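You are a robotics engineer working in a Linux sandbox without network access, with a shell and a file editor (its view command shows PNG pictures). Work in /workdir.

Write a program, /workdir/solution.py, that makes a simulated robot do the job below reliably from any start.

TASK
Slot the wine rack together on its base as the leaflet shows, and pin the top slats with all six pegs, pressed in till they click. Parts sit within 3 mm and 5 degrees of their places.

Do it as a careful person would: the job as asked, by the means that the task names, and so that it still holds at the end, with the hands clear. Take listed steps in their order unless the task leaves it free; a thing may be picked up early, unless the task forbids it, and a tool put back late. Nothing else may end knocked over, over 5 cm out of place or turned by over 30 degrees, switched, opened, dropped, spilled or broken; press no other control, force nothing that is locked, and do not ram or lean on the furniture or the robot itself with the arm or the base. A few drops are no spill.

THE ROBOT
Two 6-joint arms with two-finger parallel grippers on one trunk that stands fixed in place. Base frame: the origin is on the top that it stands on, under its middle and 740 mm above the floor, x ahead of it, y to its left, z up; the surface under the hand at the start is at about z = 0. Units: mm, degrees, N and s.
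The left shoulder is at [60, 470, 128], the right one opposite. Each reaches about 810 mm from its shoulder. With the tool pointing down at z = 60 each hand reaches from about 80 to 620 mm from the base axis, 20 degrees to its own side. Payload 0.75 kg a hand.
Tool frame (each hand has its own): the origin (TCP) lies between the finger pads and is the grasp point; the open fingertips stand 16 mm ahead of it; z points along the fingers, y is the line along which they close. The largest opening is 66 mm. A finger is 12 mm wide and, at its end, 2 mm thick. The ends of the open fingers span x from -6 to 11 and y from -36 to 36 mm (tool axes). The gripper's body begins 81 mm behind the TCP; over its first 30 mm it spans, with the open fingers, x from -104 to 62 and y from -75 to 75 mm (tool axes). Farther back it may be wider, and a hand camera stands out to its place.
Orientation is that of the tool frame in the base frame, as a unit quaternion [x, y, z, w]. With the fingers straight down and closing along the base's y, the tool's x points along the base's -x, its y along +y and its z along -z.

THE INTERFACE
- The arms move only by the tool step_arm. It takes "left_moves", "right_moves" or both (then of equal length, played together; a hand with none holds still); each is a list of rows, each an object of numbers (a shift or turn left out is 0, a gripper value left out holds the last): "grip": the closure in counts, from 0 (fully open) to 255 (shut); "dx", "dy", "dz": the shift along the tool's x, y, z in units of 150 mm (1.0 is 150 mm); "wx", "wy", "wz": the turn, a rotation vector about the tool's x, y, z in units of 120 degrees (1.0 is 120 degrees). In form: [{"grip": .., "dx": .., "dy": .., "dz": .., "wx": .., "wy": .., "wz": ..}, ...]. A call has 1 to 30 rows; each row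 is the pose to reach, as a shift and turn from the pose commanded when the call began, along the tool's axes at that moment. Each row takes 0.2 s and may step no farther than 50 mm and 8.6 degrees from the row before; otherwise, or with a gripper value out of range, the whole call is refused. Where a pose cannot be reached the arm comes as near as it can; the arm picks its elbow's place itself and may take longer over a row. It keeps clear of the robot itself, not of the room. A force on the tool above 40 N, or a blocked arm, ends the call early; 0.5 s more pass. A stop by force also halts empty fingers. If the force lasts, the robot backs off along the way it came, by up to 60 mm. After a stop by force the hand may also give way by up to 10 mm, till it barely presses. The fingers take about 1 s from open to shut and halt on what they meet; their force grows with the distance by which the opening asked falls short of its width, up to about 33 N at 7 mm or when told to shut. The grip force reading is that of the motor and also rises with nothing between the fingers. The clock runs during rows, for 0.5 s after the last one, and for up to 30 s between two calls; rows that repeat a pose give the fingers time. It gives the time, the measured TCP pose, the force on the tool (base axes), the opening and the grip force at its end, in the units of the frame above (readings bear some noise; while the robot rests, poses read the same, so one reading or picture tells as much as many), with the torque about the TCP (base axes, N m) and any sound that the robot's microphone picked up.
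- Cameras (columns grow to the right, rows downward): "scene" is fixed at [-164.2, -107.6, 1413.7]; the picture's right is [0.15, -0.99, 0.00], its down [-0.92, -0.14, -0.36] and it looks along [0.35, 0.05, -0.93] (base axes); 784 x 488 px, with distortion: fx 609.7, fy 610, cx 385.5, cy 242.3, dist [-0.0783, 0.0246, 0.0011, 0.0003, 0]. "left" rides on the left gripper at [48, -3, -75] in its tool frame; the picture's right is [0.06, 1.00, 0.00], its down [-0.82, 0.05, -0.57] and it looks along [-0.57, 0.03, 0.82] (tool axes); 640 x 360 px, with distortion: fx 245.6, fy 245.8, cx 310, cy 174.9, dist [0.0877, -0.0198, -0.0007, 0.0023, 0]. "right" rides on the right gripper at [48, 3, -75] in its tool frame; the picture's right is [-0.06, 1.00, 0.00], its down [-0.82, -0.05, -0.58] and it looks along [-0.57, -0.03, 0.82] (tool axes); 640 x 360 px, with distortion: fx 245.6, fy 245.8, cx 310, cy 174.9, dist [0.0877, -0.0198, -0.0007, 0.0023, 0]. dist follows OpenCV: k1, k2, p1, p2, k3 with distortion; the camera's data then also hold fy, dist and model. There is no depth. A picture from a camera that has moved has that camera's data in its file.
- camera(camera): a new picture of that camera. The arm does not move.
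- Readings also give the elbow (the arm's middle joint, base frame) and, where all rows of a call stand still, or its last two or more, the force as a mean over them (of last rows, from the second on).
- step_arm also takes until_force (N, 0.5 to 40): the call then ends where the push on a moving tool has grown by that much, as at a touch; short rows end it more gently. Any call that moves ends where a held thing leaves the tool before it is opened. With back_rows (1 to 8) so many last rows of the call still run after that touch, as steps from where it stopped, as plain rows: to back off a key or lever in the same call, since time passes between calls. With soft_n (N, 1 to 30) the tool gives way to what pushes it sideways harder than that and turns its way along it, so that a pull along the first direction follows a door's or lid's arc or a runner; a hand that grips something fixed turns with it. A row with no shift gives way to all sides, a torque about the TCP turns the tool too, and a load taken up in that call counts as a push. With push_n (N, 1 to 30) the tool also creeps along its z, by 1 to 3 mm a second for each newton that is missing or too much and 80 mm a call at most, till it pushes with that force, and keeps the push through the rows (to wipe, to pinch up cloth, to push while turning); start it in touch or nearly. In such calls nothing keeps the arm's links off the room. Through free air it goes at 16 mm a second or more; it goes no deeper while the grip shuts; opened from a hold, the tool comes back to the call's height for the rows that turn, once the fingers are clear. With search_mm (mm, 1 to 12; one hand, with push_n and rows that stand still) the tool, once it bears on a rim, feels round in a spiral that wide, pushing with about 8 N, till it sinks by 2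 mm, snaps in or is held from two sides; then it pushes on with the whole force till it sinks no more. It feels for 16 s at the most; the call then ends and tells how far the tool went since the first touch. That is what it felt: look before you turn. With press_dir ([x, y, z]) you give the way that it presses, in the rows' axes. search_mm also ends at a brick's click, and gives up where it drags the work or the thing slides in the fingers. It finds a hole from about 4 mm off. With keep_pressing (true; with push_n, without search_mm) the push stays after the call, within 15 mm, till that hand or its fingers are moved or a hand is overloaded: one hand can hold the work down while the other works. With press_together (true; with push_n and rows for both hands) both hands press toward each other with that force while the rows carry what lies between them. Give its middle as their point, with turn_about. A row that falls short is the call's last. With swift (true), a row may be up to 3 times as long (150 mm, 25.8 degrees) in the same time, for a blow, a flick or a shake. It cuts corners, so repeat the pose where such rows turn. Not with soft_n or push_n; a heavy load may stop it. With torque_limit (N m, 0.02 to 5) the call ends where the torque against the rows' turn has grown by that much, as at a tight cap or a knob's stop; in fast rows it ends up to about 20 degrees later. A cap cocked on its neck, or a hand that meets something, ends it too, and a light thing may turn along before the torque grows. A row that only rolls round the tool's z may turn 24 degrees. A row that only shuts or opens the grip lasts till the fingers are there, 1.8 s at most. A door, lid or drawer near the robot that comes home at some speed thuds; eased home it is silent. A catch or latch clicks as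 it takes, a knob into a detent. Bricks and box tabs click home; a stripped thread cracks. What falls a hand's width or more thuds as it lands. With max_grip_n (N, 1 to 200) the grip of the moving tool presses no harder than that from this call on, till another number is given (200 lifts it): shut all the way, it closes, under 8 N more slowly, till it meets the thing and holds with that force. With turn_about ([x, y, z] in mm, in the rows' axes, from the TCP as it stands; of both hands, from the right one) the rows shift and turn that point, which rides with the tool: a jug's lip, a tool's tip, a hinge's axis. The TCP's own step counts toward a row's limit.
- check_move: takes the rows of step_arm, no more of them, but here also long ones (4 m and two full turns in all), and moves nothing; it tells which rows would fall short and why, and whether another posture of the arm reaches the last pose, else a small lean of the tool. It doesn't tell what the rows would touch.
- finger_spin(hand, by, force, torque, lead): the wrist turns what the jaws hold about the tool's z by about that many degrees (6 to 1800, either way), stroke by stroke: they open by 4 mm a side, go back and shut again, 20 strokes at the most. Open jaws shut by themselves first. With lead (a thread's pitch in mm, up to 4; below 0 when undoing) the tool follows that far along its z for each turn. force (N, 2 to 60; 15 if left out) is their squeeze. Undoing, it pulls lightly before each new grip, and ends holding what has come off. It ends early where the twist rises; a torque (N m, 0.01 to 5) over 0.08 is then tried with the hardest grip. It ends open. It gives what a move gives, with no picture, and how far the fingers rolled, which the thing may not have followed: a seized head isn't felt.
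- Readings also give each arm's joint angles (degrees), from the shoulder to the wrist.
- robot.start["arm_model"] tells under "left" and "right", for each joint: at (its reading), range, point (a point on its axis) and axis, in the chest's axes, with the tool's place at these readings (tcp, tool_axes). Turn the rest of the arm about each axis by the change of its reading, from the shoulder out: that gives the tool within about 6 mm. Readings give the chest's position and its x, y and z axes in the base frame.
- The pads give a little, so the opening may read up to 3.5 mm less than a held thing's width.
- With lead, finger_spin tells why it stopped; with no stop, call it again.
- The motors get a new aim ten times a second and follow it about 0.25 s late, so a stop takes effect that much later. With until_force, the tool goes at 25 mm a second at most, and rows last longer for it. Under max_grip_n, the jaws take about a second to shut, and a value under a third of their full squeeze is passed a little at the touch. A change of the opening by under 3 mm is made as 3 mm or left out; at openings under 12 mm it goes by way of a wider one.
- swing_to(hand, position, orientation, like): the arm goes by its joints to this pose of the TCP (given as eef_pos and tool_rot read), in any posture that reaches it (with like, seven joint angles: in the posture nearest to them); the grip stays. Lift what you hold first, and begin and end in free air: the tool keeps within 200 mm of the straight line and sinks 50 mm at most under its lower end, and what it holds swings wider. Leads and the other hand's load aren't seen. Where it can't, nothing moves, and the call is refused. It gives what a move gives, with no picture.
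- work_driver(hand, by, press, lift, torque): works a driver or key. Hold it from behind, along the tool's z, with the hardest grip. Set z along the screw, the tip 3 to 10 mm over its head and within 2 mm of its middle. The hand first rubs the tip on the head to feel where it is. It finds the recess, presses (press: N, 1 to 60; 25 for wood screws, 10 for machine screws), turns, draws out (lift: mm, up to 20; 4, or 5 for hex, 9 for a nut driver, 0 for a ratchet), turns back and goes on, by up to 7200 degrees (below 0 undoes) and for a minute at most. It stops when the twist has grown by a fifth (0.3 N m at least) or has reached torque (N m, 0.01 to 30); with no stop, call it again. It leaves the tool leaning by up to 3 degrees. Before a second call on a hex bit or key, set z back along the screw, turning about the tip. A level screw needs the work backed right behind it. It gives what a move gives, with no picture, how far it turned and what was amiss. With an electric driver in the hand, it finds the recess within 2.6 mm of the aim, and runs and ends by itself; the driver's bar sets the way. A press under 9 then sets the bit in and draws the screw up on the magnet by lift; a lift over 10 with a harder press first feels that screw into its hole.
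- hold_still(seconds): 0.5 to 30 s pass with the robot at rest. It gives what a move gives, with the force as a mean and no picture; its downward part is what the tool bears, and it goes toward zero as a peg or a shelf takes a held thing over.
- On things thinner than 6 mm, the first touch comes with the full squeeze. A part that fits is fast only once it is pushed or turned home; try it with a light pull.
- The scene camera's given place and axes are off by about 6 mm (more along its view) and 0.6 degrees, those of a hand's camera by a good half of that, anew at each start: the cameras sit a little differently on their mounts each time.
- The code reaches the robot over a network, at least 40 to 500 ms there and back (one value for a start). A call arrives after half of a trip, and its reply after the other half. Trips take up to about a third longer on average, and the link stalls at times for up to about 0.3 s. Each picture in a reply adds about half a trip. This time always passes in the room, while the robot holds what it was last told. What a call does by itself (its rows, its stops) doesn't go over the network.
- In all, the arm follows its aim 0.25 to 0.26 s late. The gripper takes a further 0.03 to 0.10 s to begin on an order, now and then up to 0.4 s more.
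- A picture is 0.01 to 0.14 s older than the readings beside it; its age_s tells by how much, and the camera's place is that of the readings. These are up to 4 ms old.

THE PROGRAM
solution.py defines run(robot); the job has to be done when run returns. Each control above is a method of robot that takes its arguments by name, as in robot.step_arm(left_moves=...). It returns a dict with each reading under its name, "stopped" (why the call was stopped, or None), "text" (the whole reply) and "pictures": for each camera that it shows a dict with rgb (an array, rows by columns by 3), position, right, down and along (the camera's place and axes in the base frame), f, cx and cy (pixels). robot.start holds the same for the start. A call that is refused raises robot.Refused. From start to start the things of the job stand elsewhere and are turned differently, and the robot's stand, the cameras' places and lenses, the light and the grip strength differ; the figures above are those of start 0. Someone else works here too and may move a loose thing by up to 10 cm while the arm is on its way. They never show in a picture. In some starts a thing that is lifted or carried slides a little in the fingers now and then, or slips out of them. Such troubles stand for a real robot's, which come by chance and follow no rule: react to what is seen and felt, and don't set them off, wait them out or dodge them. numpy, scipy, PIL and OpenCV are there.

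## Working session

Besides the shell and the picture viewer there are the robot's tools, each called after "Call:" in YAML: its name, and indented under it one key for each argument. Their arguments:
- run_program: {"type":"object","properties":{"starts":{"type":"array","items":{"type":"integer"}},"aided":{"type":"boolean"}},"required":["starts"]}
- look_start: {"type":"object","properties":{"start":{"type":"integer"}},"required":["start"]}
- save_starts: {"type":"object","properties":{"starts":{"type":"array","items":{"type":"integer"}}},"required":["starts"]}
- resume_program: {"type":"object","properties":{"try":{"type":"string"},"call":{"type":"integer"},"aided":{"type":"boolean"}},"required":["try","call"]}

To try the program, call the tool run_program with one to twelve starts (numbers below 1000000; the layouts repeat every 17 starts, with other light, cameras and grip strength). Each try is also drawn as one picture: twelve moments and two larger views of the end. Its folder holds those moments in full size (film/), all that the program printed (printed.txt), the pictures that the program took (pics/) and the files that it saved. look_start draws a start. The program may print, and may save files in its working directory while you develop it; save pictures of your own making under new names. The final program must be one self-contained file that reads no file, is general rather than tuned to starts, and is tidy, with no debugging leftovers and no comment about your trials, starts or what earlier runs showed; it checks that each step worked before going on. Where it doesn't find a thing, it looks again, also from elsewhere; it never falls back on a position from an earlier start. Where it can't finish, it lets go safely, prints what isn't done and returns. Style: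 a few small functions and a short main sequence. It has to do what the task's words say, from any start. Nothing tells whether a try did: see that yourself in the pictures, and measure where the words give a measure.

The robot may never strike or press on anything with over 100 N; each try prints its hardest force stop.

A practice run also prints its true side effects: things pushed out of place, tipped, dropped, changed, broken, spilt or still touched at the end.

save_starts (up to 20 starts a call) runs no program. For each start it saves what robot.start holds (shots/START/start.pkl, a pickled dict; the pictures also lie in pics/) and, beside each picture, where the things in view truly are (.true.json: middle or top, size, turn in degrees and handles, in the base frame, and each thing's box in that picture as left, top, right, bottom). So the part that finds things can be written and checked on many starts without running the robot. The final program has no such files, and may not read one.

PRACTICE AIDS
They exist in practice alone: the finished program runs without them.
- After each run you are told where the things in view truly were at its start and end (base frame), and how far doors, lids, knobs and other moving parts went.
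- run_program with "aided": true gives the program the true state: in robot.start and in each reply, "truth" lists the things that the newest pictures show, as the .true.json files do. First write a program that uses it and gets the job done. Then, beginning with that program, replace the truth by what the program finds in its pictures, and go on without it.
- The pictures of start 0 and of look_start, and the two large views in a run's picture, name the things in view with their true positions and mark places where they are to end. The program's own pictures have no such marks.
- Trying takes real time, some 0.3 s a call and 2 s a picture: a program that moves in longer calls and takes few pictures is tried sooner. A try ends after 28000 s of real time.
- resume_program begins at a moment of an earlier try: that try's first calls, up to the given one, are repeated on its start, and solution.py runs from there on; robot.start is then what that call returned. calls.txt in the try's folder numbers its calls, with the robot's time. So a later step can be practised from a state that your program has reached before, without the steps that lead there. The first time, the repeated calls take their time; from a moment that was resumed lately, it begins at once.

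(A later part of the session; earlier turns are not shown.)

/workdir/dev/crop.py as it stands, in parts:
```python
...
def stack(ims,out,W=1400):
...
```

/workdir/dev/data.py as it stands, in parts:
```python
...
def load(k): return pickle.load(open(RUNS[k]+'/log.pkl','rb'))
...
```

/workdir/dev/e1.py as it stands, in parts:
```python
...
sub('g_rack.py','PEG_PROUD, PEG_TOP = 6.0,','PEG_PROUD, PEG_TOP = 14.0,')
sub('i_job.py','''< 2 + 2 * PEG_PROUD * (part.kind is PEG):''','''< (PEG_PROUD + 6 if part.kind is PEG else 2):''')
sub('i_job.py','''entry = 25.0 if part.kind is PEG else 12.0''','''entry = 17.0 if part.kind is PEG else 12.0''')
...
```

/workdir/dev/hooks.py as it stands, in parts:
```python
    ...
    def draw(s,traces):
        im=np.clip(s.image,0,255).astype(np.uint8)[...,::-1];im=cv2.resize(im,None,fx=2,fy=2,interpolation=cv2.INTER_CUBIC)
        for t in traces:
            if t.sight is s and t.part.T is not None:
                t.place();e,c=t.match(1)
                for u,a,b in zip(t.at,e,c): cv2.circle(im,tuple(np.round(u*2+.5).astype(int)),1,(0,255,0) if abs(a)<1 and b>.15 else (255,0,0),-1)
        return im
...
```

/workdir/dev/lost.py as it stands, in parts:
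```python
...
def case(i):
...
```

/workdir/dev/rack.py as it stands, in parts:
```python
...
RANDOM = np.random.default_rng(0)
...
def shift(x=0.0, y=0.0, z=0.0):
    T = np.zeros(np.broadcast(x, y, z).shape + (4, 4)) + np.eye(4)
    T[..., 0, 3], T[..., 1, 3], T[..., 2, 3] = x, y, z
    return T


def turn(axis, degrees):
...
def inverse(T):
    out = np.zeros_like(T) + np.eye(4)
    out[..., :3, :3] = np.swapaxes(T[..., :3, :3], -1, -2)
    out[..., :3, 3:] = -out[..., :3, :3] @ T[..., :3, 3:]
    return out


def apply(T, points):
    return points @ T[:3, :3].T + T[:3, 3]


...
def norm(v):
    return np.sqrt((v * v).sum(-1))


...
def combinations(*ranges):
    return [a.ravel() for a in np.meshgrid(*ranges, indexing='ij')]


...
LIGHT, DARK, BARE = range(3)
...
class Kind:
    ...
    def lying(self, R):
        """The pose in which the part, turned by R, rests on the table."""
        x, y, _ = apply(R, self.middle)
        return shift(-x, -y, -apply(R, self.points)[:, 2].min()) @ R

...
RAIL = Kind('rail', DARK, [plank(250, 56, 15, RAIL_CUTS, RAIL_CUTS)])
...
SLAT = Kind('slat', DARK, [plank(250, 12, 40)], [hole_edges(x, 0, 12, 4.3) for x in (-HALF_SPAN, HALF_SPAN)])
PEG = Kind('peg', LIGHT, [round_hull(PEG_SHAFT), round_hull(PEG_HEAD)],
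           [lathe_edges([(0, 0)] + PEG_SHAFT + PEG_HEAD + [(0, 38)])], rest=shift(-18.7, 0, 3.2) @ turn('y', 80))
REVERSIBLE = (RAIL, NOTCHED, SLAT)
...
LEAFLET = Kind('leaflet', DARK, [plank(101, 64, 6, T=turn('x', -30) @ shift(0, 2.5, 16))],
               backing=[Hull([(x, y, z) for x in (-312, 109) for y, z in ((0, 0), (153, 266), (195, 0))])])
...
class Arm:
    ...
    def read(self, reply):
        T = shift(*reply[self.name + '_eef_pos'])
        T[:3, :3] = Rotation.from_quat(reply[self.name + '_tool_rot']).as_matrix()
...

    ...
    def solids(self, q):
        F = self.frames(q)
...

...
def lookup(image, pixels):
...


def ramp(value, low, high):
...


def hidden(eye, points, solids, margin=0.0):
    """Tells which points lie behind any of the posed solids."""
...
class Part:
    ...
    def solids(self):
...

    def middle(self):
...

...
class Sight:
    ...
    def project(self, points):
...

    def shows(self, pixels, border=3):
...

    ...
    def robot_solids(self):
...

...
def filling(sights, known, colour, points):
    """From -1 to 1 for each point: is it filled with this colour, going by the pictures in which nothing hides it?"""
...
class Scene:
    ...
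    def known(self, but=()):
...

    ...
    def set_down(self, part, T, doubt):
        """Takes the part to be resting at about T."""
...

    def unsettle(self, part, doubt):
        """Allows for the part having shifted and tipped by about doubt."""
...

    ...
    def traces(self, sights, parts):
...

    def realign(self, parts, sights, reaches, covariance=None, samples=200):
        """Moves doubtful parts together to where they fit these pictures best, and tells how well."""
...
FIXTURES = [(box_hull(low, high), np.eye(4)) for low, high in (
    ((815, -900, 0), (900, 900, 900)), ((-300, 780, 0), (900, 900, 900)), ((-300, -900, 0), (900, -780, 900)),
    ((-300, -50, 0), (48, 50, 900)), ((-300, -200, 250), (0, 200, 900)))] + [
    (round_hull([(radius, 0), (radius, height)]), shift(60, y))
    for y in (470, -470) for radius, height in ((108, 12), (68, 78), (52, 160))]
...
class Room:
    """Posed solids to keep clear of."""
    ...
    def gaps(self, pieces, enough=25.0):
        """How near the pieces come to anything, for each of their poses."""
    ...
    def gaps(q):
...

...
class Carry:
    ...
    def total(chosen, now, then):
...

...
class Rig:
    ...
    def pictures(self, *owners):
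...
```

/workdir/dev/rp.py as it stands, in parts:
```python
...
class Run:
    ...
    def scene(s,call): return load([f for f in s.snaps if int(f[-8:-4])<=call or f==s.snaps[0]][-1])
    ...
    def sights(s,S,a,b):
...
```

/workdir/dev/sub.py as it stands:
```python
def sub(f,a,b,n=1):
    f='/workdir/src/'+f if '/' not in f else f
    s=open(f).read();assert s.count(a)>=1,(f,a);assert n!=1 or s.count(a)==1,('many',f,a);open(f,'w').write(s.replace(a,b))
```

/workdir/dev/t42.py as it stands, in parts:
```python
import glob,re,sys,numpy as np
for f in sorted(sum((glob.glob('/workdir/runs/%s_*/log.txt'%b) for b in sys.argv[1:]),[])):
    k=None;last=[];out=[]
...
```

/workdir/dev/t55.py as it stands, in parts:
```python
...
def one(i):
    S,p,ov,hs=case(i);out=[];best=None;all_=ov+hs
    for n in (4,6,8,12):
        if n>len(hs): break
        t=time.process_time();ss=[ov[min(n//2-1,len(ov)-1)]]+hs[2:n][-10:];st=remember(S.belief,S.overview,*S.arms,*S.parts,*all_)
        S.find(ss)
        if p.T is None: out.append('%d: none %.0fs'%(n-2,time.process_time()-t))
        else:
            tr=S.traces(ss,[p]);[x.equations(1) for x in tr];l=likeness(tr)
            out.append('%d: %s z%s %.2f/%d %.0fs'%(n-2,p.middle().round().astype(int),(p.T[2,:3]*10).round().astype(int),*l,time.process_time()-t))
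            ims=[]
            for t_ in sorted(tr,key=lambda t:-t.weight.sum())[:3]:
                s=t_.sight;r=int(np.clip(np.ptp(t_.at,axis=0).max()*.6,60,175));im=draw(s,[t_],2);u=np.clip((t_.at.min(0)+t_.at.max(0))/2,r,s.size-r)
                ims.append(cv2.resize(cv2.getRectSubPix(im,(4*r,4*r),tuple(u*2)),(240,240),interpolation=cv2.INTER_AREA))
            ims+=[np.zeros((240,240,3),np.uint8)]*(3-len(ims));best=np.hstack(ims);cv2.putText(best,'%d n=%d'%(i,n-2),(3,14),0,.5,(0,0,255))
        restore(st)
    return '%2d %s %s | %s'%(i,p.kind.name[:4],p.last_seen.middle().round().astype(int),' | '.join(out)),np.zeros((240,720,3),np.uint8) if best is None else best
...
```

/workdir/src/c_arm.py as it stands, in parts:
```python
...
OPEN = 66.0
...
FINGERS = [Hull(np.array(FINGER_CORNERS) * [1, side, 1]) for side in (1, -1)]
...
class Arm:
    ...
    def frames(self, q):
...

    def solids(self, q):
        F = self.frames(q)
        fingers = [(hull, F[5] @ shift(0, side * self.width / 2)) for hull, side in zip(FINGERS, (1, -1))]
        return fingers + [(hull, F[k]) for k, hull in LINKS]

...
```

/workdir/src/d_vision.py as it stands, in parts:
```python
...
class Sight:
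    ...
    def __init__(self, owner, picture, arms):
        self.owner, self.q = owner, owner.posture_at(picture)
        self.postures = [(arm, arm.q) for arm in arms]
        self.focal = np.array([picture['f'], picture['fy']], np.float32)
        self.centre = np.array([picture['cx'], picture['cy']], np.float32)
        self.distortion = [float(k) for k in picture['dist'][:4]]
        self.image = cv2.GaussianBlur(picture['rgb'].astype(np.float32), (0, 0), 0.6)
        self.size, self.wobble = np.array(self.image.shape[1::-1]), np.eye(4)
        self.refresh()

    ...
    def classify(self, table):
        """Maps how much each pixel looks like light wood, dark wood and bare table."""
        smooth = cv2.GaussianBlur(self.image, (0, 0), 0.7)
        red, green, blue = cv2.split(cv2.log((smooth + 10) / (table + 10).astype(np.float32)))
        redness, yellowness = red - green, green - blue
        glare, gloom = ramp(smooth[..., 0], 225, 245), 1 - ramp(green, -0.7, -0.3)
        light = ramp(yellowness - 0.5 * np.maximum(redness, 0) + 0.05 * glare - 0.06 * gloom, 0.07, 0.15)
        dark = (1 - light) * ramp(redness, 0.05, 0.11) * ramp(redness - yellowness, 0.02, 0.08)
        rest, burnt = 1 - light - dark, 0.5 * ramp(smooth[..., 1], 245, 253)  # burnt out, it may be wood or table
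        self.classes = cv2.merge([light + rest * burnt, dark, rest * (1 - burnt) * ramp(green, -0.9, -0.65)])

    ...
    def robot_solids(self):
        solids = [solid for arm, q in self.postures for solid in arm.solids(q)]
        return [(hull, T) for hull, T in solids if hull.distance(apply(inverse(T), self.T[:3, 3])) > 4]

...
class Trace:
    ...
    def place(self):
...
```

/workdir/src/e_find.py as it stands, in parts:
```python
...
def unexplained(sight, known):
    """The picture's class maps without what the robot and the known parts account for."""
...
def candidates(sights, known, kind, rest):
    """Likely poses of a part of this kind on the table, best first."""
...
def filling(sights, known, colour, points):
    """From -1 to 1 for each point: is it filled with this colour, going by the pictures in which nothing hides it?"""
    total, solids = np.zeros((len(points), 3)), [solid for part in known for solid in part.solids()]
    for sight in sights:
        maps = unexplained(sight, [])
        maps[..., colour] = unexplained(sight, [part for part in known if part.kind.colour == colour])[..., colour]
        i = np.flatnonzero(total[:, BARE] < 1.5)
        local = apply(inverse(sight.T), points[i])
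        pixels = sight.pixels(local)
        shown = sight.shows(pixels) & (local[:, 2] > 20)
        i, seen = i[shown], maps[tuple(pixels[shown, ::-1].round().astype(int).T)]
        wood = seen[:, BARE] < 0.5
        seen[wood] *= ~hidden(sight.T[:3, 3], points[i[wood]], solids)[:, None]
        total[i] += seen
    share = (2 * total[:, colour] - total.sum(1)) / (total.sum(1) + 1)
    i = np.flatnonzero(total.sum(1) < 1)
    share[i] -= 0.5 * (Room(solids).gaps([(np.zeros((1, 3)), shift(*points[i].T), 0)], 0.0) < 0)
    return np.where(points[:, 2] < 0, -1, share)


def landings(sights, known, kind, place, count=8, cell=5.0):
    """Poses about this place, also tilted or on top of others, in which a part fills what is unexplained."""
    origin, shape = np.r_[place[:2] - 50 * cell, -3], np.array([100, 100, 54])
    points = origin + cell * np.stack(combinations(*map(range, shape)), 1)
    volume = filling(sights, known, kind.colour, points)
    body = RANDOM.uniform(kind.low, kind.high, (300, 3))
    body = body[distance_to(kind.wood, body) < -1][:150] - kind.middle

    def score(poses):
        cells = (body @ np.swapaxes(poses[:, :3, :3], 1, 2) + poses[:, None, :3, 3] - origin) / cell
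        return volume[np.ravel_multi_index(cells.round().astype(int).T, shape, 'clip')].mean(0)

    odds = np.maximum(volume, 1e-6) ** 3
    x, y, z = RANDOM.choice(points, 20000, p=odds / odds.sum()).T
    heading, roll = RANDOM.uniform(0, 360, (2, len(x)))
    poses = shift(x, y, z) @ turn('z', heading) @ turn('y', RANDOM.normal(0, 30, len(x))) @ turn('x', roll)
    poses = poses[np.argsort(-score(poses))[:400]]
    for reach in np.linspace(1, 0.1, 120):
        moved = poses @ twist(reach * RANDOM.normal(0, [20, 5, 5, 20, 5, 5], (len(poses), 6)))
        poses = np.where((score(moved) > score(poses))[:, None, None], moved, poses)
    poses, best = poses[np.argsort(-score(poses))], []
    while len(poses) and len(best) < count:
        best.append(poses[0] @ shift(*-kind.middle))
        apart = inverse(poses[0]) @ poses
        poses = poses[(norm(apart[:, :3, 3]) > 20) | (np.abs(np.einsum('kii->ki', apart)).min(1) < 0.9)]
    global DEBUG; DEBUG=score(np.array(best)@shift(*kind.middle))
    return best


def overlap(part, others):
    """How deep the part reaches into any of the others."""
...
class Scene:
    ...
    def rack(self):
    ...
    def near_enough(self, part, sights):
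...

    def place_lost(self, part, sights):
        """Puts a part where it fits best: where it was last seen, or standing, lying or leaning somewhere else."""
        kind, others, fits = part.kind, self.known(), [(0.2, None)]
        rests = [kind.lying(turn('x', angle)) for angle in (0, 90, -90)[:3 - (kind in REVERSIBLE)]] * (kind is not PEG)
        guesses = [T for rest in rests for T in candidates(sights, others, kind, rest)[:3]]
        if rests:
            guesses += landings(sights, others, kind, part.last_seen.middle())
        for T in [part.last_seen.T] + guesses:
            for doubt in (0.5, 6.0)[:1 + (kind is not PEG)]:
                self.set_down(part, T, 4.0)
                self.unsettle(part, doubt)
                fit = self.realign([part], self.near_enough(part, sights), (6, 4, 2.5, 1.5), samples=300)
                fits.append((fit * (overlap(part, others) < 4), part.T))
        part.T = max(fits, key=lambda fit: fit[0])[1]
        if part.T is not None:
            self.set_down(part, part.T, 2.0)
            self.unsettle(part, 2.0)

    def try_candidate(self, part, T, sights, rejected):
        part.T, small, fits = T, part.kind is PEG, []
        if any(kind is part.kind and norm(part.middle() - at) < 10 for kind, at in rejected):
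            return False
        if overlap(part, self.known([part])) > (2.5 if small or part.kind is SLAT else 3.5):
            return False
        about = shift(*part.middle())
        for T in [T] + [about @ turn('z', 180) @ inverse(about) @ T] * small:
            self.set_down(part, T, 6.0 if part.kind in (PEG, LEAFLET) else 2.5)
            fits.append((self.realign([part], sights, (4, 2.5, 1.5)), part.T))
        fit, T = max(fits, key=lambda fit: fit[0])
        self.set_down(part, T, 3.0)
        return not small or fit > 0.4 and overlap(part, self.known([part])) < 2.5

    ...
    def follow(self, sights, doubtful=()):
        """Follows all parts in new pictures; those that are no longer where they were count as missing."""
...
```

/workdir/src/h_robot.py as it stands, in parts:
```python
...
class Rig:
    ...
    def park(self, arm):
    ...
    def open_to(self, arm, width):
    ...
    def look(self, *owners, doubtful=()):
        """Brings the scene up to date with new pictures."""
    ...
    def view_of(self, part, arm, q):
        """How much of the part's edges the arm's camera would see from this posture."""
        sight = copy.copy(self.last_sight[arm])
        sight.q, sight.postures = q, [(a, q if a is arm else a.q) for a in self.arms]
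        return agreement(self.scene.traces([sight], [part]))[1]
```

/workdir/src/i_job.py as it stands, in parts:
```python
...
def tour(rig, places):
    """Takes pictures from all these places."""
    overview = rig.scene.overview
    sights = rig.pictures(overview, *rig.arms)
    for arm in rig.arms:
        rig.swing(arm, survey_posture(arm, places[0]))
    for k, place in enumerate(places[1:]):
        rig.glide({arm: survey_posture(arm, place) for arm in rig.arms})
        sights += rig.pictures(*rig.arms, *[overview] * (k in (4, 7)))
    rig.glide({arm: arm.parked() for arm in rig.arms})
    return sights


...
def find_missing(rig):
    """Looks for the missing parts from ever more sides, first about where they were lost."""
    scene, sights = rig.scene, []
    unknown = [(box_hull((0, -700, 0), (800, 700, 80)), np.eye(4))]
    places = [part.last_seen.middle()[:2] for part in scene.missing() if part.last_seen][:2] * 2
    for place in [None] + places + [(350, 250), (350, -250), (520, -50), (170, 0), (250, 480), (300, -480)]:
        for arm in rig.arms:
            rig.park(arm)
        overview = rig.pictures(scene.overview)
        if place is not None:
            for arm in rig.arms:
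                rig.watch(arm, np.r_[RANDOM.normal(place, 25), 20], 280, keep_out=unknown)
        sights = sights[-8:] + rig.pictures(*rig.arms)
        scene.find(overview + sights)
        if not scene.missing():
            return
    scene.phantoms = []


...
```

View /tmp/p.png

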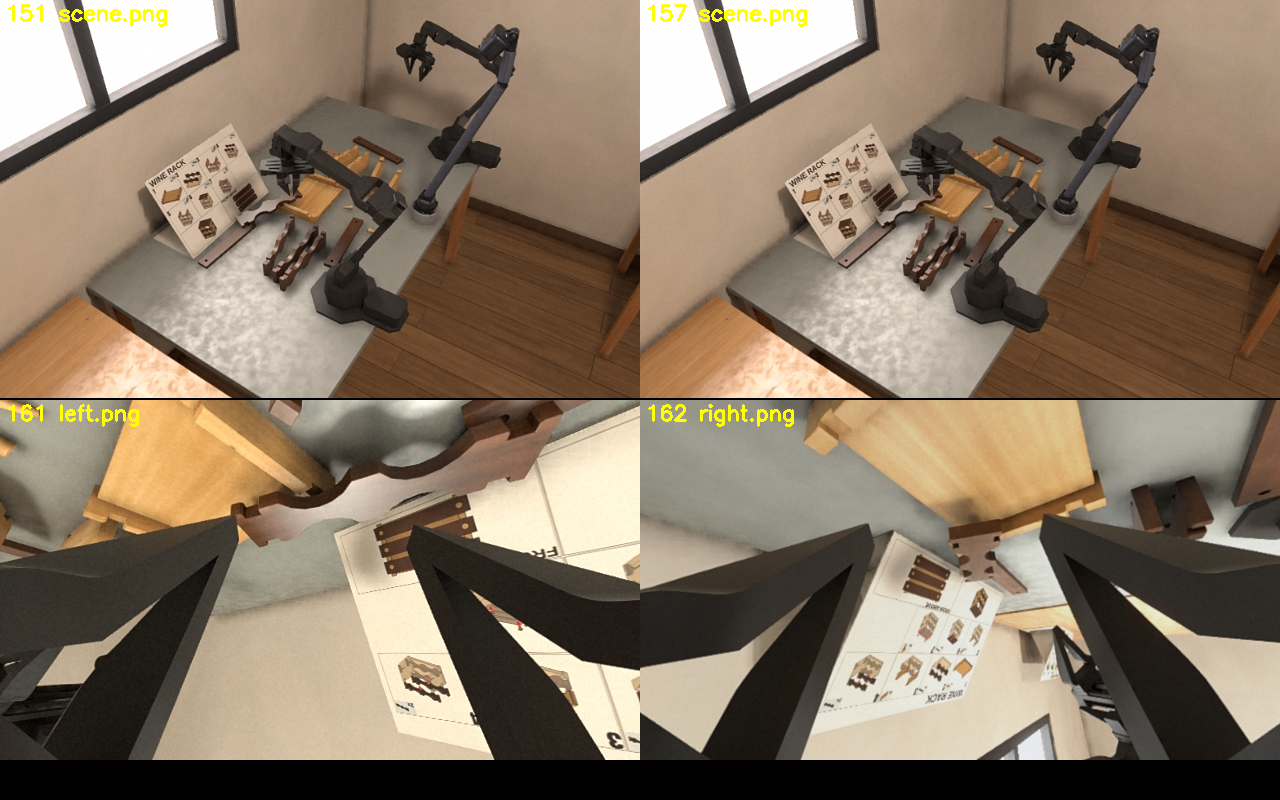

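```bash
cd /workdir; ./e <<'E'
from sub import sub
sub('e_find.py','''    for sight in sights:
        maps = unexplained(sight, [])
        maps[..., colour] = unexplained(sight, [part for part in known if part.kind.colour == colour])[..., colour]
''','''    alike = [part for part in known if part.kind.colour == colour and part.kind is not LEAFLET]
    for sight in sights:
        maps = unexplained(sight, [])
        maps[..., colour] = unexplained(sight, alike)[..., colour]
''')
sub('e_find.py','''    share = (2 * total[:, colour] - total.sum(1)) / (total.sum(1) + 1)
''','''    share = (3 * total[:, colour] - 2 * total.sum(1)) / (total.sum(1) + 1)
''')
sub('e_find.py','''    return np.where(points[:, 2] < 0, -1, share)
''','''    return np.where(points[:, 2] < 0, -1, share.clip(-1))
''')
E
cd dev; python3 t56.py 3 4|head -4; python3 t56.py 0 4|head -4;  python3 t56.py 9 4
```

```text
2.4s
[267.5 154.  381.5] z[10.  0.  0.] 0.50 ov -181.8 -> [269.6 171.8 376.7] z[10.  0.  0.] -0.11 ov -185.0 -> [247.6 144.  383.3] z[10. -1. -1.] -0.11 ov -173.5
[373.9  93.1  57.2] z[ 4.  9. -1.] 0.46 ov -2.4 -> [375.2  92.3  56. ] z[ 4.  9. -0.] 0.79 ov -0.9 -> [374.9  92.3  56.1] z[ 4.  9. -0.] 0.79 ov -0.9
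[274.8 175.2 371.1] z[10.  0. -1.] 0.44 ov -177.8 -> [279.  189.8 359.2] z[10.  1. -1.] -0.11 ov -165.2 -> [262.5 194.1 373.2] z[10.  2. -1.] -0.08 ov -166.2
2.9s
[249.8  39.2  10.8] z[ -0.   1. -10.] 0.69 ov 6.0 -> [247.3  56.3   6.2] z[-0.  0. 10.] 1.13 ov 6.0 -> [247.2  56.7   5.2] z[-0.  0. 10.] 1.13 ov 6.0
[245.7  62.9   7.5] z[-0.  0. 10.] 0.69 ov 6.0 -> [245.7  57.7   6.5] z[-0. -0. 10.] 1.11 ov 6.0 -> [246.8  56.9   6.2] z[-0. -0. 10.] 1.13 ov 6.0
[253.3  14.8  10.5] z[  0.  -1. -10.] 0.68 ov 6.0 -> [251.7  30.5   7.5] z[-0.  1. 10.] 0.75 ov 6.0 -> [251.4  33.2   7.8] z[ 0.  0. 10.] 0.82 ov 6.0
2.2s
[406.7 570.5 224.2] z[-0. -5. -9.] 0.42 ov -126.0 -> [414.3 563.4 219.5] z[-1.  5.  9.] 0.01 ov -115.1 -> [421.5 555.7 229.6] z[-2.  3.  9.] 0.02 ov -105.9
[403.6 590.2 227.3] z[ 0.  6. -8.] 0.41 ov -130.4 -> [400.3 583.3 227.2] z[ 1. -7.  7.] 0.04 ov -138.9 -> [404.4 586.7 228.1] z[ 0. -7.  7.] 0.03 ov -141.5
[406.2 595.9 237.2] z[ -0.  -1. -10.] 0.38 ov -137.3 -> [411.5 586.8 249.5] z[-1. -1. 10.] 0.02 ov -160.3 -> [410.6 570.2 250. ] z[-1. -2. 10.] 0.10 ov -158.6
[340.4 236.6 322.1] z[10. -0.  1.] 0.32 ov -142.6 -> [348.2 240.  317.8] z[10.  0.  1.] 0.07 ov -136.1 -> [340.9 248.  310.9] z[10. -0.  1.] 0.08 ov -129.7
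[361.1 181.2 354.1] z[-9.  0.  4.] 0.31 ov -186.8 -> [370.5 186.4 347.8] z[-9. -0.  3.] -0.00 ov -181.9 -> [370.5 186.4 338.5] z[-9. -1.  4.] -0.01 ov -171.5
[400.6 581.1 253. ] z[  2.   2. -10.] 0.31 ov -127.1 -> [407.4 565.7 249.4] z[ 2. -4.  9.] 0.10 ov -111.3 -> [404.8 570.4 260.8] z[ 2. -1. 10.] 0.09 ov -148.7
[398.7 594.8 281.2] z[ -2.   0. -10.] 0.31 ov -177.8 -> [392.3 589.1 271.1] z[-1. -1. 10.] 0.15 ov -176.4 -> [391.1 591.9 272.5] z[-1. -2. 10.] 0.15 ov -176.3
[401.  117.5 376.4] z[-10.  -0.   0.] 0.30 ov -178.1 -> [403.6 125.1 380.5] z[-10.  -0.   1.] -0.06 ov -187.6 -> [410.9 116.3 383.1] z[-10.  -0.   0.] -0.06 ov -189.8
```

```bash
cd /workdir/dev; cat > t58.py <<'E'
from lost import *
S,p,ov,hs=case(9);ss=[ov[2]]+hs[2:6];res=[]
for k in range(12):
    T=shift(470,265,30)@turn('z',RANDOM.normal(68,8))@turn('y',8)@turn('x',90)@shift(*-RAIL.middle)
    S.set_down(p,T,20.);S.unsettle(p,12.);f=S.realign([p],ss,(14,10,8,6,4,2.5,1.5),samples=1500);res.append((f,p.T));print(p.middle(),p.T[:3,0],p.T[2,:3],round(f,2))
p.T=max(res,key=lambda r:r[0])[1]
pts=apply(p.T,np.array([(x,0,28) for x in range(-120,121,20)],float));T=p.T;p.T=None
for s in ss: print(s.owner.name,filling([s],S.known(),DARK,pts))
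print(filling(ss,S.known(),DARK,pts))
p.T=T;tr=S.traces(ss,S.known());cv2.imwrite('/tmp/p.png',np.vstack([np.hstack([draw(s,tr,1) for s in ss[1:3]]),np.hstack([draw(s,tr,1) for s in ss[3:5]])]))
E
python3 t58.py
```

```text
[483.3 292.2  39.9] [ 0.4  0.9 -0.2] [-0.2  1.   0.1] 0.36
[480.6 290.1  37.9] [ 0.4  0.9 -0.1] [-0.1  1.   0. ] 0.5
[482.3 290.8  37.7] [ 0.4  0.9 -0.1] [-0.1  1.   0.1] 0.46
[480.7 289.6  38.5] [ 0.4  0.9 -0.1] [-0.1  1.   0. ] 0.49
[480.5 289.7  38.7] [ 0.4  0.9 -0.1] [-0.1  1.   0. ] 0.5
[480.7 290.5  38.8] [ 0.4  0.9 -0.1] [-0.1  1.   0.1] 0.49
[481.  290.2  38.6] [ 0.4  0.9 -0.1] [-0.1  1.   0. ] 0.48
[481.4 289.6  38.3] [ 0.4  0.9 -0.1] [-0.1  1.   0.1] 0.49
[481.5 290.2  37.8] [ 0.4  0.9 -0.1] [-0.1  1.  -0. ] 0.44
[480.8 290.1  38.3] [ 0.4  0.9 -0.1] [-0.1  1.   0.1] 0.52
[482.  290.3  37.1] [ 0.4  0.9 -0.1] [-0.1  1.   0. ] 0.49
[480.9 289.9  37.9] [ 0.4  0.9 -0.1] [-0.1  1.   0.1] 0.51
scene [ 0.5  0.5  0.2  0.3 -0.1 -1.  -1.  -1.  -1.  -1.  -1.  -1.  -1. ]
left [ 0.5  0.5  0.1  0.   0.   0.3  0.1  0.  -0.8  0.   0.   0.   0. ]
right [0.5 0.5 0.5 0.5 0.  0.  0.  0.  0.  0.  0.  0.  0.5]
left [ 0.5  0.5 -0.  -0.7 -1.  -1.  -1.  -0.6 -0.   0.4  0.5  0.5  0.5]
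right [-0.6  0.5  0.5  0.5  0.5  0.5  0.   0.   0.  -0.1  0.5  0.5  0.5]
[ 0.5  0.8  0.4  0.2 -0.3 -1.  -1.  -1.  -1.  -0.4  0.   0.   0.2]
```

View /tmp/p.png

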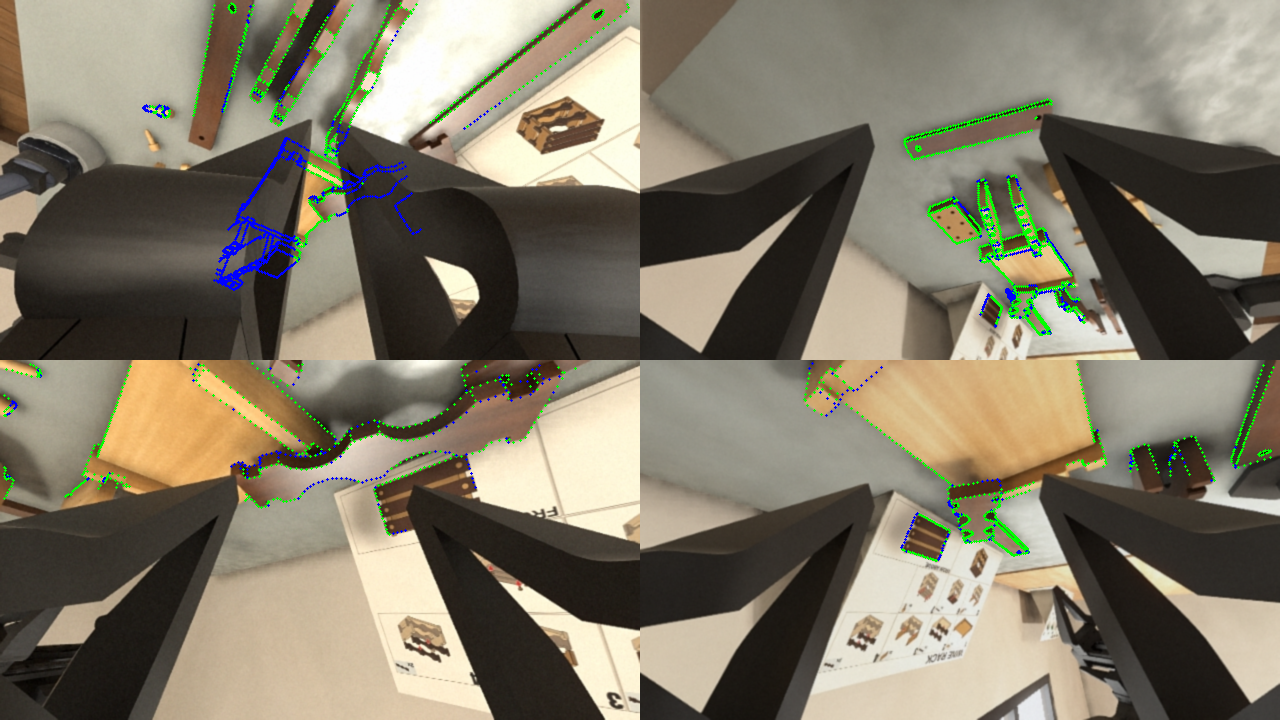

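```bash
cd /workdir/dev; cat > t59.py <<'E'
"""colour statistics of dark wood and table"""
from rp import *
def feats(S,s,pts):
    sol=[x for p in S.known() for x in p.solids()]+s.robot_solids()
    u=s.project(pts);ok=s.shows(u)&(apply(inverse(s.T),pts)[:,2]>20)&(norm(pts-s.T[:3,3])<(700 if s.owner.name!='scene' else 9999))
    ok[ok]=~hidden(s.T[:3,3],pts[ok],sol,2.5)
    if not ok.any(): return np.zeros((0,4))
    sm=cv2.GaussianBlur(s.image,(0,0),.7);v=lookup(sm,u[ok]);l=np.log((v+10)/(S.table_colour[s.owner]+10))
    return np.c_[l[:,0]-l[:,1],l[:,1]-l[:,2],l[:,1],v.max(1)]
def one(run):
    r=Run(run);S=r.scene(40);ss=r.sights(S,1,39);D=[];B=[]
    x,y=RANDOM.uniform((150,-550),(600,550),(1500,2)).T;tb=np.c_[x,y,0*x+3]
    tb=tb[Room(S.solids()+FIXTURES).gaps([(np.zeros((1,3)),shift(*tb.T),0)])>15]
    dk=np.vstack([apply(p.T,np.c_[RANDOM.uniform((-90,-8),(90,8),(60,2)),np.full(60,15.)]) for p in S.known() if p.kind is SLAT])
    for s in ss:
        D.append(feats(S,s,dk));B.append(feats(S,s,tb))
    return np.vstack(D),np.vstack(B)
from multiprocessing import Pool
runs=[os.path.basename(d) for b in ('022','027','028','032') for d in sorted(glob.glob('/workdir/runs/%s_*'%b)) if glob.glob(d+'/snap/00[34]*')]
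with Pool(2) as P: R=P.map(one,runs)
pickle.dump((runs,R),open('/tmp/col.pkl','wb'))
D,B=(np.vstack([r[k] for r in R]) for k in (0,1));ims=[]
for lo,hi in ((-2,-.6),(-.6,-.2),(-.2,.1),(.1,.35),(.35,2)):
    im=np.zeros((300,380,3),np.float32)
    for X,c in ((D,1),(B,2)):
        X=X[(X[:,2]>lo)&(X[:,2]<=hi)];H=np.histogram2d(X[:,1],X[:,0],(150,190),((-.2,.4),(-.2,.56)))[0]
        im[...,c]=cv2.resize(np.log1p(H*20000/len(R[0][c-1])/len(R)*3)/4,None,fx=2,fy=2,interpolation=0)[::-1]
    im=np.uint8(np.clip(im,0,1)*255)
    for v in (0,.05,.11): cv2.line(im,(int((v+.2)*500),0),(int((v+.2)*500),300),(255,120,0))
    cv2.line(im,(0,200),(380,200),(255,120,0));cv2.putText(im,'%s..%s'%(lo,hi),(200,290),0,.5,(255,255,255));ims.append(im)
cv2.imwrite('/tmp/p.png',np.hstack(ims));print(len(runs),len(D),len(B))
E
time python3 t59.py
```

```text
46 60338 255852
real	0m11.705s
user	0m20.427s
sys	0m0.556s
```

View /tmp/p.png

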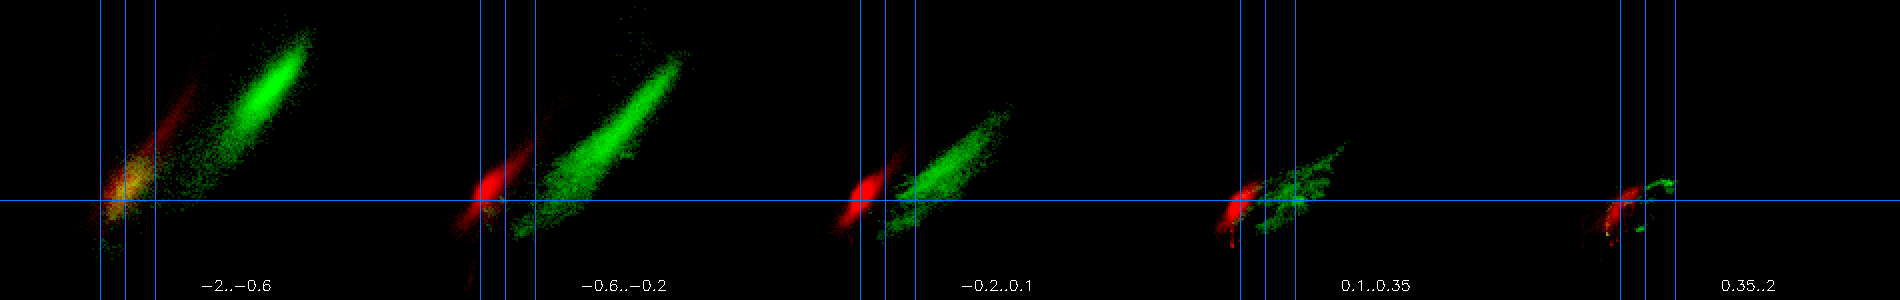

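```bash
cd /workdir/dev; cat > t60.py <<'E'
from rp import *
runs,R=pickle.load(open('/tmp/col.pkl','rb'))
D,B=(np.vstack([r[k] for r in R]) for k in (0,1))
def f(X,a,b,c):
    r,y,g,_=X.T;sh=ramp(g,-.5,0)
    return ramp(r+a*sh,.05,.11)*ramp(r-y+c*sh,.02,.08-b*sh)
for a,b,c in ((0,0,0),(.03,0,0),(.045,0,0),(.045,.02,0),(.045,.02,-.005),(.06,.02,0),(.06,.02,-.01)):
    print(a,b,c,' | '.join('%.2f/%.3f'%tuple(f(X[(X[:,2]>lo)&(X[:,2]<=hi)],a,b,c).mean() for X in (D,B)) for lo,hi in ((-.6,-.2),(-.2,.1),(.1,.35),(.35,2))),'worst table %.3f'%max(f(r[1][r[1][:,2]>-.4],a,b,c).mean() for r in R))
E
python3 t60.py
```

```text
0 0 0 0.99/0.001 | 0.95/0.000 | 0.71/0.000 | 0.32/0.000 worst table 0.000
0.03 0 0 0.99/0.001 | 0.98/0.000 | 0.85/0.000 | 0.49/0.001 worst table 0.002
0.045 0 0 0.99/0.001 | 0.99/0.000 | 0.87/0.000 | 0.54/0.004 worst table 0.006
0.045 0.02 0 0.99/0.001 | 0.99/0.000 | 0.91/0.000 | 0.69/0.006 worst table 0.009
0.045 0.02 -0.005 0.99/0.001 | 0.99/0.000 | 0.90/0.000 | 0.64/0.004 worst table 0.005
0.06 0.02 0 0.99/0.001 | 1.00/0.001 | 0.93/0.001 | 0.73/0.014 worst table 0.016
0.06 0.02 -0.01 0.99/0.001 | 0.99/0.000 | 0.90/0.000 | 0.61/0.006 worst table 0.005
```

```bash
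cd /workdir; grep -n "postures\b" src/*.py | grep -v "def \|#" | head -20; ./e <<'E'
from sub import sub
sub('d_vision.py','''        glare, gloom = ramp(smooth[..., 0], 225, 245), 1 - ramp(green, -0.7, -0.3)
''','''        glare, sheen, gloom = ramp(smooth[..., 0], 225, 245), ramp(green, -0.5, 0), 1 - ramp(green, -0.7, -0.3)
''')
sub('d_vision.py','''        dark = (1 - light) * ramp(redness, 0.05, 0.11) * ramp(redness - yellowness, 0.02, 0.08)
''','''        dark = ramp(redness + 0.045 * sheen, 0.05, 0.11) * ramp(redness - yellowness, 0.02, 0.08 - 0.02 * sheen)
        dark *= 1 - light
''')
sub('d_vision.py','''        self.postures = [(arm, arm.q) for arm in arms]
''','''        self.postures = [(arm, arm.q, arm.width) for arm in arms]
''')
sub('d_vision.py','''for arm, q in self.postures for solid in arm.solids(q)]''','''for arm, q, opening in self.postures for solid in arm.solids(q, opening)]''')
sub('c_arm.py','''    def solids(self, q):
        F = self.frames(q)
        fingers = [(hull, F[5] @ shift(0, side * self.width / 2)) for hull, side in zip(FINGERS, (1, -1))]
''','''    def solids(self, q, opening=None):
        F, half = self.frames(q), (self.width if opening is None else opening) / 2
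        fingers = [(hull, F[5] @ shift(0, side * half)) for hull, side in zip(FINGERS, (1, -1))]
''')
sub('h_robot.py','''[(a, q if a is arm else a.q) for a in self.arms]''','''[(a, q, OPEN) if a is arm else (a, a.q, a.width) for a in self.arms]''')
sub('i_job.py','''    for arm in rig.arms:
        rig.park(arm)
    rig.look(rig.scene.overview, *rig.arms)
''','''    for arm in rig.arms:
        rig.park(arm)
        rig.open_to(arm, OPEN)
    rig.look(rig.scene.overview, *rig.arms)
''')
sub('e_find.py','''    share = (3 * total[:, colour] - 2 * total.sum(1)) / (total.sum(1) + 1)
''','''    share = (3 * total[:, colour] - 2 * total.sum(1)) / (total.sum(1) + 2)
''')
sub('e_find.py','''    return np.where(points[:, 2] < 0, -1, share.clip(-1))
''','''    return share.clip(-1)
''')
sub('e_find.py','''    origin, shape = np.r_[place[:2] - 50 * cell, -3], np.array([100, 100, 54])
    points = origin + cell * np.stack(combinations(*map(range, shape)), 1)
    volume = filling(sights, known, kind.colour, points)
''','''    origin, shape = np.r_[place[:2] - 55 * cell, cell / 2], (110, 110, 56)
    points = origin + cell * np.stack(combinations(*map(range, shape)), 1)
    shares = filling(sights, known, kind.colour, points)
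    volume = np.pad(shares.reshape(shape), 1, constant_values=-0.5)
''')
sub('e_find.py','''        cells = (body @ np.swapaxes(poses[:, :3, :3], 1, 2) + poses[:, None, :3, 3] - origin) / cell
        return volume[np.ravel_multi_index(cells.round().astype(int).T, shape, 'clip')].mean(0)

    odds = np.maximum(volume, 1e-6) ** 3
''','''        cells = (body @ np.swapaxes(poses[:, :3, :3], 1, 2) + poses[:, None, :3, 3] - origin) / cell + 1.5
        return volume.take(np.ravel_multi_index(cells.astype(int).T, volume.shape, 'clip')).mean(0)

    odds = np.maximum(shares, 1e-6) ** 3
''')
E
cd dev; python3 t56.py 3 4|head -4; python3 t56.py 0 4|head -4;  python3 t56.py 9 4;  python3 t56.py 9 8
```

```text
src/c_arm.py:114:        """The joint commands that make the arm pass through these postures in spite of sag and friction."""
src/c_arm.py:116:        for step in np.diff(np.vstack([self.q, postures]), axis=0):
src/c_arm.py:120:        return postures + lag(postures, np.array(ways)) - self.bias
src/d_vision.py:60:        self.postures = [(arm, arm.q) for arm in arms]
src/d_vision.py:121:        solids = [solid for arm, q in self.postures for solid in arm.solids(q)]
src/f_plan.py:29:    """The moving pieces of an arm in these postures. Its load may slide down in the fingers."""
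src/f_plan.py:72:    """Random postures above both ends of a way and in between."""
src/h_robot.py:5:    T = chain(postures)[5]
src/h_robot.py:15:    """Equally many postures along each path, closer together at both ends."""
src/h_robot.py:73:        """Takes arms along paths of postures. What is left over in free air is made up for from then on."""
src/h_robot.py:75:        reply = self.play({arm: arm.commands_for(postures) for arm, postures in zip(paths, rows)})
src/h_robot.py:76:        for arm, postures in zip(paths, rows):
src/h_robot.py:77:            arm.bias = np.clip(0.85 * arm.bias + 0.4 * free * np.abs(arm.ways) * (arm.q - postures[-1]), -0.4, 0.4)
src/h_robot.py:94:        """Parks the other arm if it is in the way of these postures."""
src/h_robot.py:96:        if Room(other.solids(other.q)).gaps(bodies(arm, postures, OPEN)).min() < 25:
src/h_robot.py:181:        sight.q, sight.postures = q, [(a, q if a is arm else a.q) for a in self.arms]
3.0s
[374.5  93.7  57. ] z[ 4.  9. -1.] 0.51 ov -1.3 -> [374.9  92.1  56.9] z[ 4.  9. -0.] 0.88 ov -1.0 -> [374.9  92.7  56.4] z[ 4.  9. -0.] 0.88 ov -1.1
[377.4  92.2  54.7] z[-4.  8.  5.] 0.46 ov 6.7 -> [376.1  92.5  56.1] z[-4.  9.  2.] 0.63 ov 1.8 -> [375.5  92.8  57.5] z[-4.  9.  2.] 0.65 ov -2.3
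[374.6  91.8  53.7] z[4. 8. 4.] 0.42 ov 4.5 -> [374.3  91.2  53.5] z[4. 9. 2.] 0.63 ov 1.5 -> [374.8  93.   54.6] z[4. 9. 1.] 0.67 ov -1.4
3.6s
[247.5  56.9   9.9] z[ 0.  2. 10.] 0.56 ov 6.0 -> [247.   56.9   6.1] z[-0.  1. 10.] 1.04 ov 6.0 -> [245.9  56.1   7.4] z[-0.  1. 10.] 1.06 ov 6.0
[242.9  54.8  11.9] z[ -0.   3. -10.] 0.54 ov 6.0 -> [245.5  57.    7.3] z[-0. -1. 10.] 1.00 ov 6.0 -> [246.   57.    6.7] z[ 0. -1. 10.] 1.07 ov 6.0
[248.4  60.   13.6] z[0. 7. 7.] 0.51 ov 6.0 -> [246.   56.2  13.9] z[-0.  4.  9.] 0.65 ov 6.0 -> [246.   54.9   8.5] z[-0.  1. 10.] 0.90 ov 6.0
3.0s
[482.5 289.2  36. ] z[ 2. -9.  4.] 0.34 ov 6.0 -> [483.6 289.7  36.1] z[  1. -10.   2.] 0.57 ov 5.0 -> [480.6 290.1  38.3] z[  1. -10.   1.] 0.74 ov -0.4
[481.5 288.6  36.3] z[  2. -10.  -1.] 0.33 ov 6.0 -> [479.8 290.1  39. ] z[  1. -10.   0.] 0.70 ov -1.1 -> [480.  290.3  39.1] z[  1. -10.   0.] 0.72 ov -1.0
[486.2 289.7  37.8] z[1. 8. 5.] 0.32 ov 3.0 -> [481.  289.7  37.3] z[2. 9. 3.] 0.46 ov 1.2 -> [480.5 290.2  39.6] z[ 2. 10.  2.] 0.49 ov -0.4
[440.8 191.7  63.2] z[-4. -8.  4.] 0.30 ov 6.6 -> [444.1 196.3  59.9] z[-4. -7.  6.] 0.21 ov 7.0 -> [440.3 192.1  64.7] z[-5. -7.  6.] 0.22 ov 7.2
[488.1 289.   37.3] z[-1.  5. -8.] 0.29 ov 5.5 -> [488.  289.5  32.3] z[-2. -4.  9.] 0.31 ov 6.0 -> [490.1 282.3  30.1] z[-2. -4.  9.] 0.34 ov 6.0
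[481.6 284.8  36.4] z[-2. -6. -8.] 0.28 ov 7.0 -> [482.9 289.1  34.2] z[-2.  8.  6.] 0.39 ov 6.3 -> [481.8 289.7  34.1] z[-2.  9.  4.] 0.40 ov 6.4
[489.8 284.9  37.1] z[-2. -1. 10.] 0.27 ov 4.0 -> [487.9 285.5  29.9] z[-2. -2. 10.] 0.37 ov 6.3 -> [501.8 277.2  21.3] z[-1. -3.  9.] 0.39 ov 7.5
[446.6 208.1  56.8] z[ 4.  9. -1.] 0.27 ov 6.5 -> [449.4 207.   52.9] z[3. 9. 2.] 0.19 ov 6.9 -> [446.9 207.5  54.7] z[3. 9. 2.] 0.19 ov 7.0
4.6s
[483.7 292.4  40. ] z[ -2. -10.   2.] 0.57 ov -1.4 -> [481.1 291.1  38.3] z[ -1. -10.  -0.] 0.69 ov -0.6 -> [481.8 291.1  38. ] z[ -1. -10.  -1.] 0.70 ov -0.3
[485.7 292.6  37.6] z[2. 7. 6.] 0.54 ov 3.0 -> [484.  291.9  34.4] z[2. 8. 5.] 0.33 ov 7.2 -> [482.1 292.5  36.3] z[2. 8. 5.] 0.35 ov 7.0
[488.1 286.7  33.3] z[ 2. -9.  3.] 0.51 ov 7.2 -> [480.9 290.9  38. ] z[  1. -10.   1.] 0.76 ov 0.5 -> [482.2 289.8  37.4] z[  1. -10.   1.] 0.75 ov 1.0
[486.2 285.8  40.8] z[-2. -4.  9.] 0.50 ov 0.5 -> [485.8 284.8  35.3] z[-2. -5.  8.] 0.29 ov 4.0 -> [493.8 283.3  31.4] z[-2. -6.  8.] 0.31 ov 6.4
[488.4 292.7  34.8] z[ 2. -0. 10.] 0.45 ov 3.6 -> [489.1 285.4  29.9] z[2. 3. 9.] 0.32 ov 7.4 -> [492.4 281.4  28.9] z[2. 4. 9.] 0.35 ov 6.8
[482.6 293.7  36.5] z[-2.  6.  8.] 0.44 ov 6.7 -> [484.  292.1  43.6] z[-3.  6.  8.] 0.34 ov 7.2 -> [478.5 291.6  37.7] z[-2. 10.  2.] 0.43 ov 6.0
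[474.3 266.8  41. ] z[ 2. -9. -4.] 0.43 ov 5.4 -> [479.3 282.5  39.4] z[  2. -10.  -2.] 0.34 ov 3.0 -> [477.5 288.5  39.9] z[  1. -10.  -0.] 0.48 ov -0.6
[462.2 286.4  48.5] z[-1. -8.  6.] 0.40 ov -2.5 -> [467.5 304.3  46. ] z[-1. -8.  6.] 0.28 ov 2.5 -> [476.2 287.9  41.1] z[ -2. -10.   2.] 0.30 ov 2.0
```

```bash
cd /workdir; python3 - <<'E'
p='src/e_find.py';s=open(p).read()
a=s.index('    def place_lost(');b=s.index('    def try_candidate(')
s=s[:a]+'''    def place_lost(self, part, sights):
        """Puts a part where it fits best: where it was last seen, or standing, lying or leaning somewhere else."""
        kind, others, sights = part.kind, self.known(), self.near_enough(part, sights)
        guesses = [(part.last_seen.T, 0.5)]
        if kind is not PEG:
            rests = [kind.lying(turn('x', angle)) for angle in (0, 90, -90)[:3 - (kind in REVERSIBLE)]]
            guesses += [(T, 0.5) for rest in rests for T in candidates(sights, others, kind, rest)[:3]]
            guesses += [(T, 5.0) for T in [part.last_seen.T] + landings(sights, others, kind, part.last_seen.middle())]
        fits = sorted((self.try_landing(part, T, doubt, sights) for T, doubt in guesses), key=lambda fit: -fit[0])
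        fits += [self.try_landing(part, T, doubt, sights) for _, T in fits[:3] for doubt in (2.0, 5.0) if kind is not PEG]
        fit, T = max(fits, key=lambda fit: fit[0])
        self.set_down(part, T, 2.0)
        self.unsettle(part, 2.0)
        if fit < 0.2:
            part.T = None

    def try_landing(self, part, T, doubt, sights):
        """The best pose near T and its worth. Loose parts in its way may have been knocked aside."""
        self.set_down(part, T, 4.0)
        self.unsettle(part, doubt)
        fit = self.realign([part], sights, (6, 4, 2.5, 1.5), samples=300)
        sunk = max(overlap(part, self.rack()), -apply(part.T, part.kind.points)[:, 2].min())
        return fit * (sunk < 5) * (1 - 0.3 * (overlap(part, self.known([part])) > 4)) * (1 - doubt / 100), part.T

'''+s[b:]
open(p,'w').write(s)
E
./e <<'E'
from sub import sub
sub('i_job.py','''        sights = sights[-8:] + rig.pictures(*rig.arms)
''','''        sights = sights[-8:] + rig.pictures(*rig.arms)
        scene.follow(sights[-2:])
''')
E
cd dev; sed -i 's/^        S.find(ss)/        S.follow(ss[-2:]);m=[name(S,q) for q in S.missing() if q is not p];S.find(ss);out+=[str(m)+"->"+str([name(S,q) for q in S.missing() if q is not p])]*bool(m)/' t55.py; time python3 t55.py
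```

```text
 0 slat [216 203 274] | 2: [221  56  37] z[-3  0 10] 0.58/118 6s | ['p14']->[] | 4: [246  57   6] z[ 0  0 10] 0.99/314 8s | 6: [246  57   6] z[ 0  0 10] 0.97/434 8s | 10: [246  57   6] z[ 0  0 10] 0.97/589 10s
 1 dril [ 384 -146  188] | 2: [269 -91 104] z[-6  6  6] 0.62/29 5s | ['d5']->[] | 4: [ 310 -154    8] z[  0 -10   0] 0.79/208 14s | ['d5']->[] | 6: [ 310 -154    8] z[  0 -10   0] 0.85/374 15s | ['d5']->[] | 10: [ 310 -154    8] z[  0 -10   0] 0.84/524 18s
 2 dril [ 349 -157   38] | 2: none 6s | 4: [ 388 -140   32] z[ -2 -10   1] 0.52/299 7s | 6: [ 391 -139   26] z[ -2 -10   1] 0.79/560 8s | 10: [ 310 -154    7] z[  0 -10   0] 0.66/1093 9s
 3 rail [366 101 191] | 2: [367 100  74] z[-4 -9  0] 0.74/145 5s | 4: [375  92  56] z[4 9 0] 0.82/539 6s | 6: [375  92  56] z[4 9 0] 0.83/962 7s | 10: [375  92  56] z[-4 -9  0] 0.83/1219 9s
 4 slat [104  34  19] | 2: [-146   38   80] z[-5  1  8] 0.48/48 6s | 4: none 6s | 6: none 7s | 10: [ 531 -368    6] z[ 0  0 10] 0.96/135 8s
 5 rail [329 147 235] | 2: none 5s | 4: [327 163 111] z[-7  0  7] 0.80/643 7s | 6: [220 380  28] z[ 0  0 10] 0.86/270 8s | 10: [220 380  28] z[ 0  0 10] 0.88/542 9s
 6 notc [371 129  99] | 2: [371  88  80] z[ 0 -9  3] 0.81/146 5s | 4: none 6s | 6: [372  88  80] z[ 0 10 -3] 0.86/578 7s | 10: [372  88  80] z[  0 -10   3] 0.87/903 9s
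 7 rail [446 240 174] | 2: [426 270   7] z[ 0 10  0] 0.76/203 5s | 4: [426 271   7] z[ 0 10  0] 0.85/611 6s | 6: [286 390  28] z[ 0  0 10] 0.86/297 7s | 10: [286 390  28] z[ 0  0 10] 0.85/528 8s
 8 notc [310 -26 175] | 2: [187 -40   7] z[ 0 10  0] 0.91/100 5s | ['p17']->[] | 4: [187 -40   8] z[ 0 10  0] 0.79/340 6s | 6: [187 -40   8] z[ 0 10  0] 0.79/340 6s | 10: [187 -40   8] z[ 0 10  0] 0.79/593 8s
 9 rail [426 222 146] | 2: [342 416  28] z[ 0  0 10] 0.86/249 5s | ['p15']->['p15'] | 4: [342 415  28] z[ 0  0 10] 0.87/267 7s | ['p15']->['p15'] | 6: [480 290  38] z[ -1 -10  -1] 0.82/1025 8s | 10: [480 290  38] z[ -1 -10  -1] 0.81/1425 8s
10 rail [432 399  28] | 2: [452 384   7] z[ 0 10  0] 0.87/427 5s | 4: [452 384   7] z[ 0 10  0] 0.88/790 6s | 6: [452 384   7] z[ 0 10  0] 0.88/1076 7s | 10: [452 384   7] z[ 0 10  0] 0.87/1115 7s
11 notc [314  38 180] | 2: [ 60 249 166] z[-5 -6  6] 0.87/44 5s | 4: none 6s | 6: [336  81  84] z[ 0 10  0] 0.93/619 7s
12 rail [440 348 240] | 2: [551 324  28] z[ 0 -5  8] 0.75/258 5s | 4: [551 324  27] z[ 0 -5  8] 0.76/513 5s
13 slat [401 203 318] | 2: [116  33   5] z[ 0  0 10] 0.91/93 5s | 4: [117  34   6] z[ 0  0 10] 0.94/127 6s | 6: [116  34   6] z[ 0  0 10] 0.94/180 7s
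14 dril [ 387 -232   94] | 2: [ 396 -225   36] z[ 0  0 10] 0.58/66 5s
15 slat [186  21  50] | 2: [438 272   5] z[ 0  0 10] 0.92/199 5s
16 notc [480   4 187] | 2: [498  99  14] z[ -1 -10   0] 0.88/144 4s
17 dril [296 102 261] | 2: [285 197   8] z[ 0 10  0] 0.87/128 5s
18 rail [383 272  82] | 2: [380 270  27] z[ 0  0 10] 0.83/151 5s
19 dril [ 400 -157  212] | 2: [ 361 -129  149] z[-7  4  6] 0.49/40 5s
real	3m31.350s
user	6m35.463s
sys	0m16.258s
```

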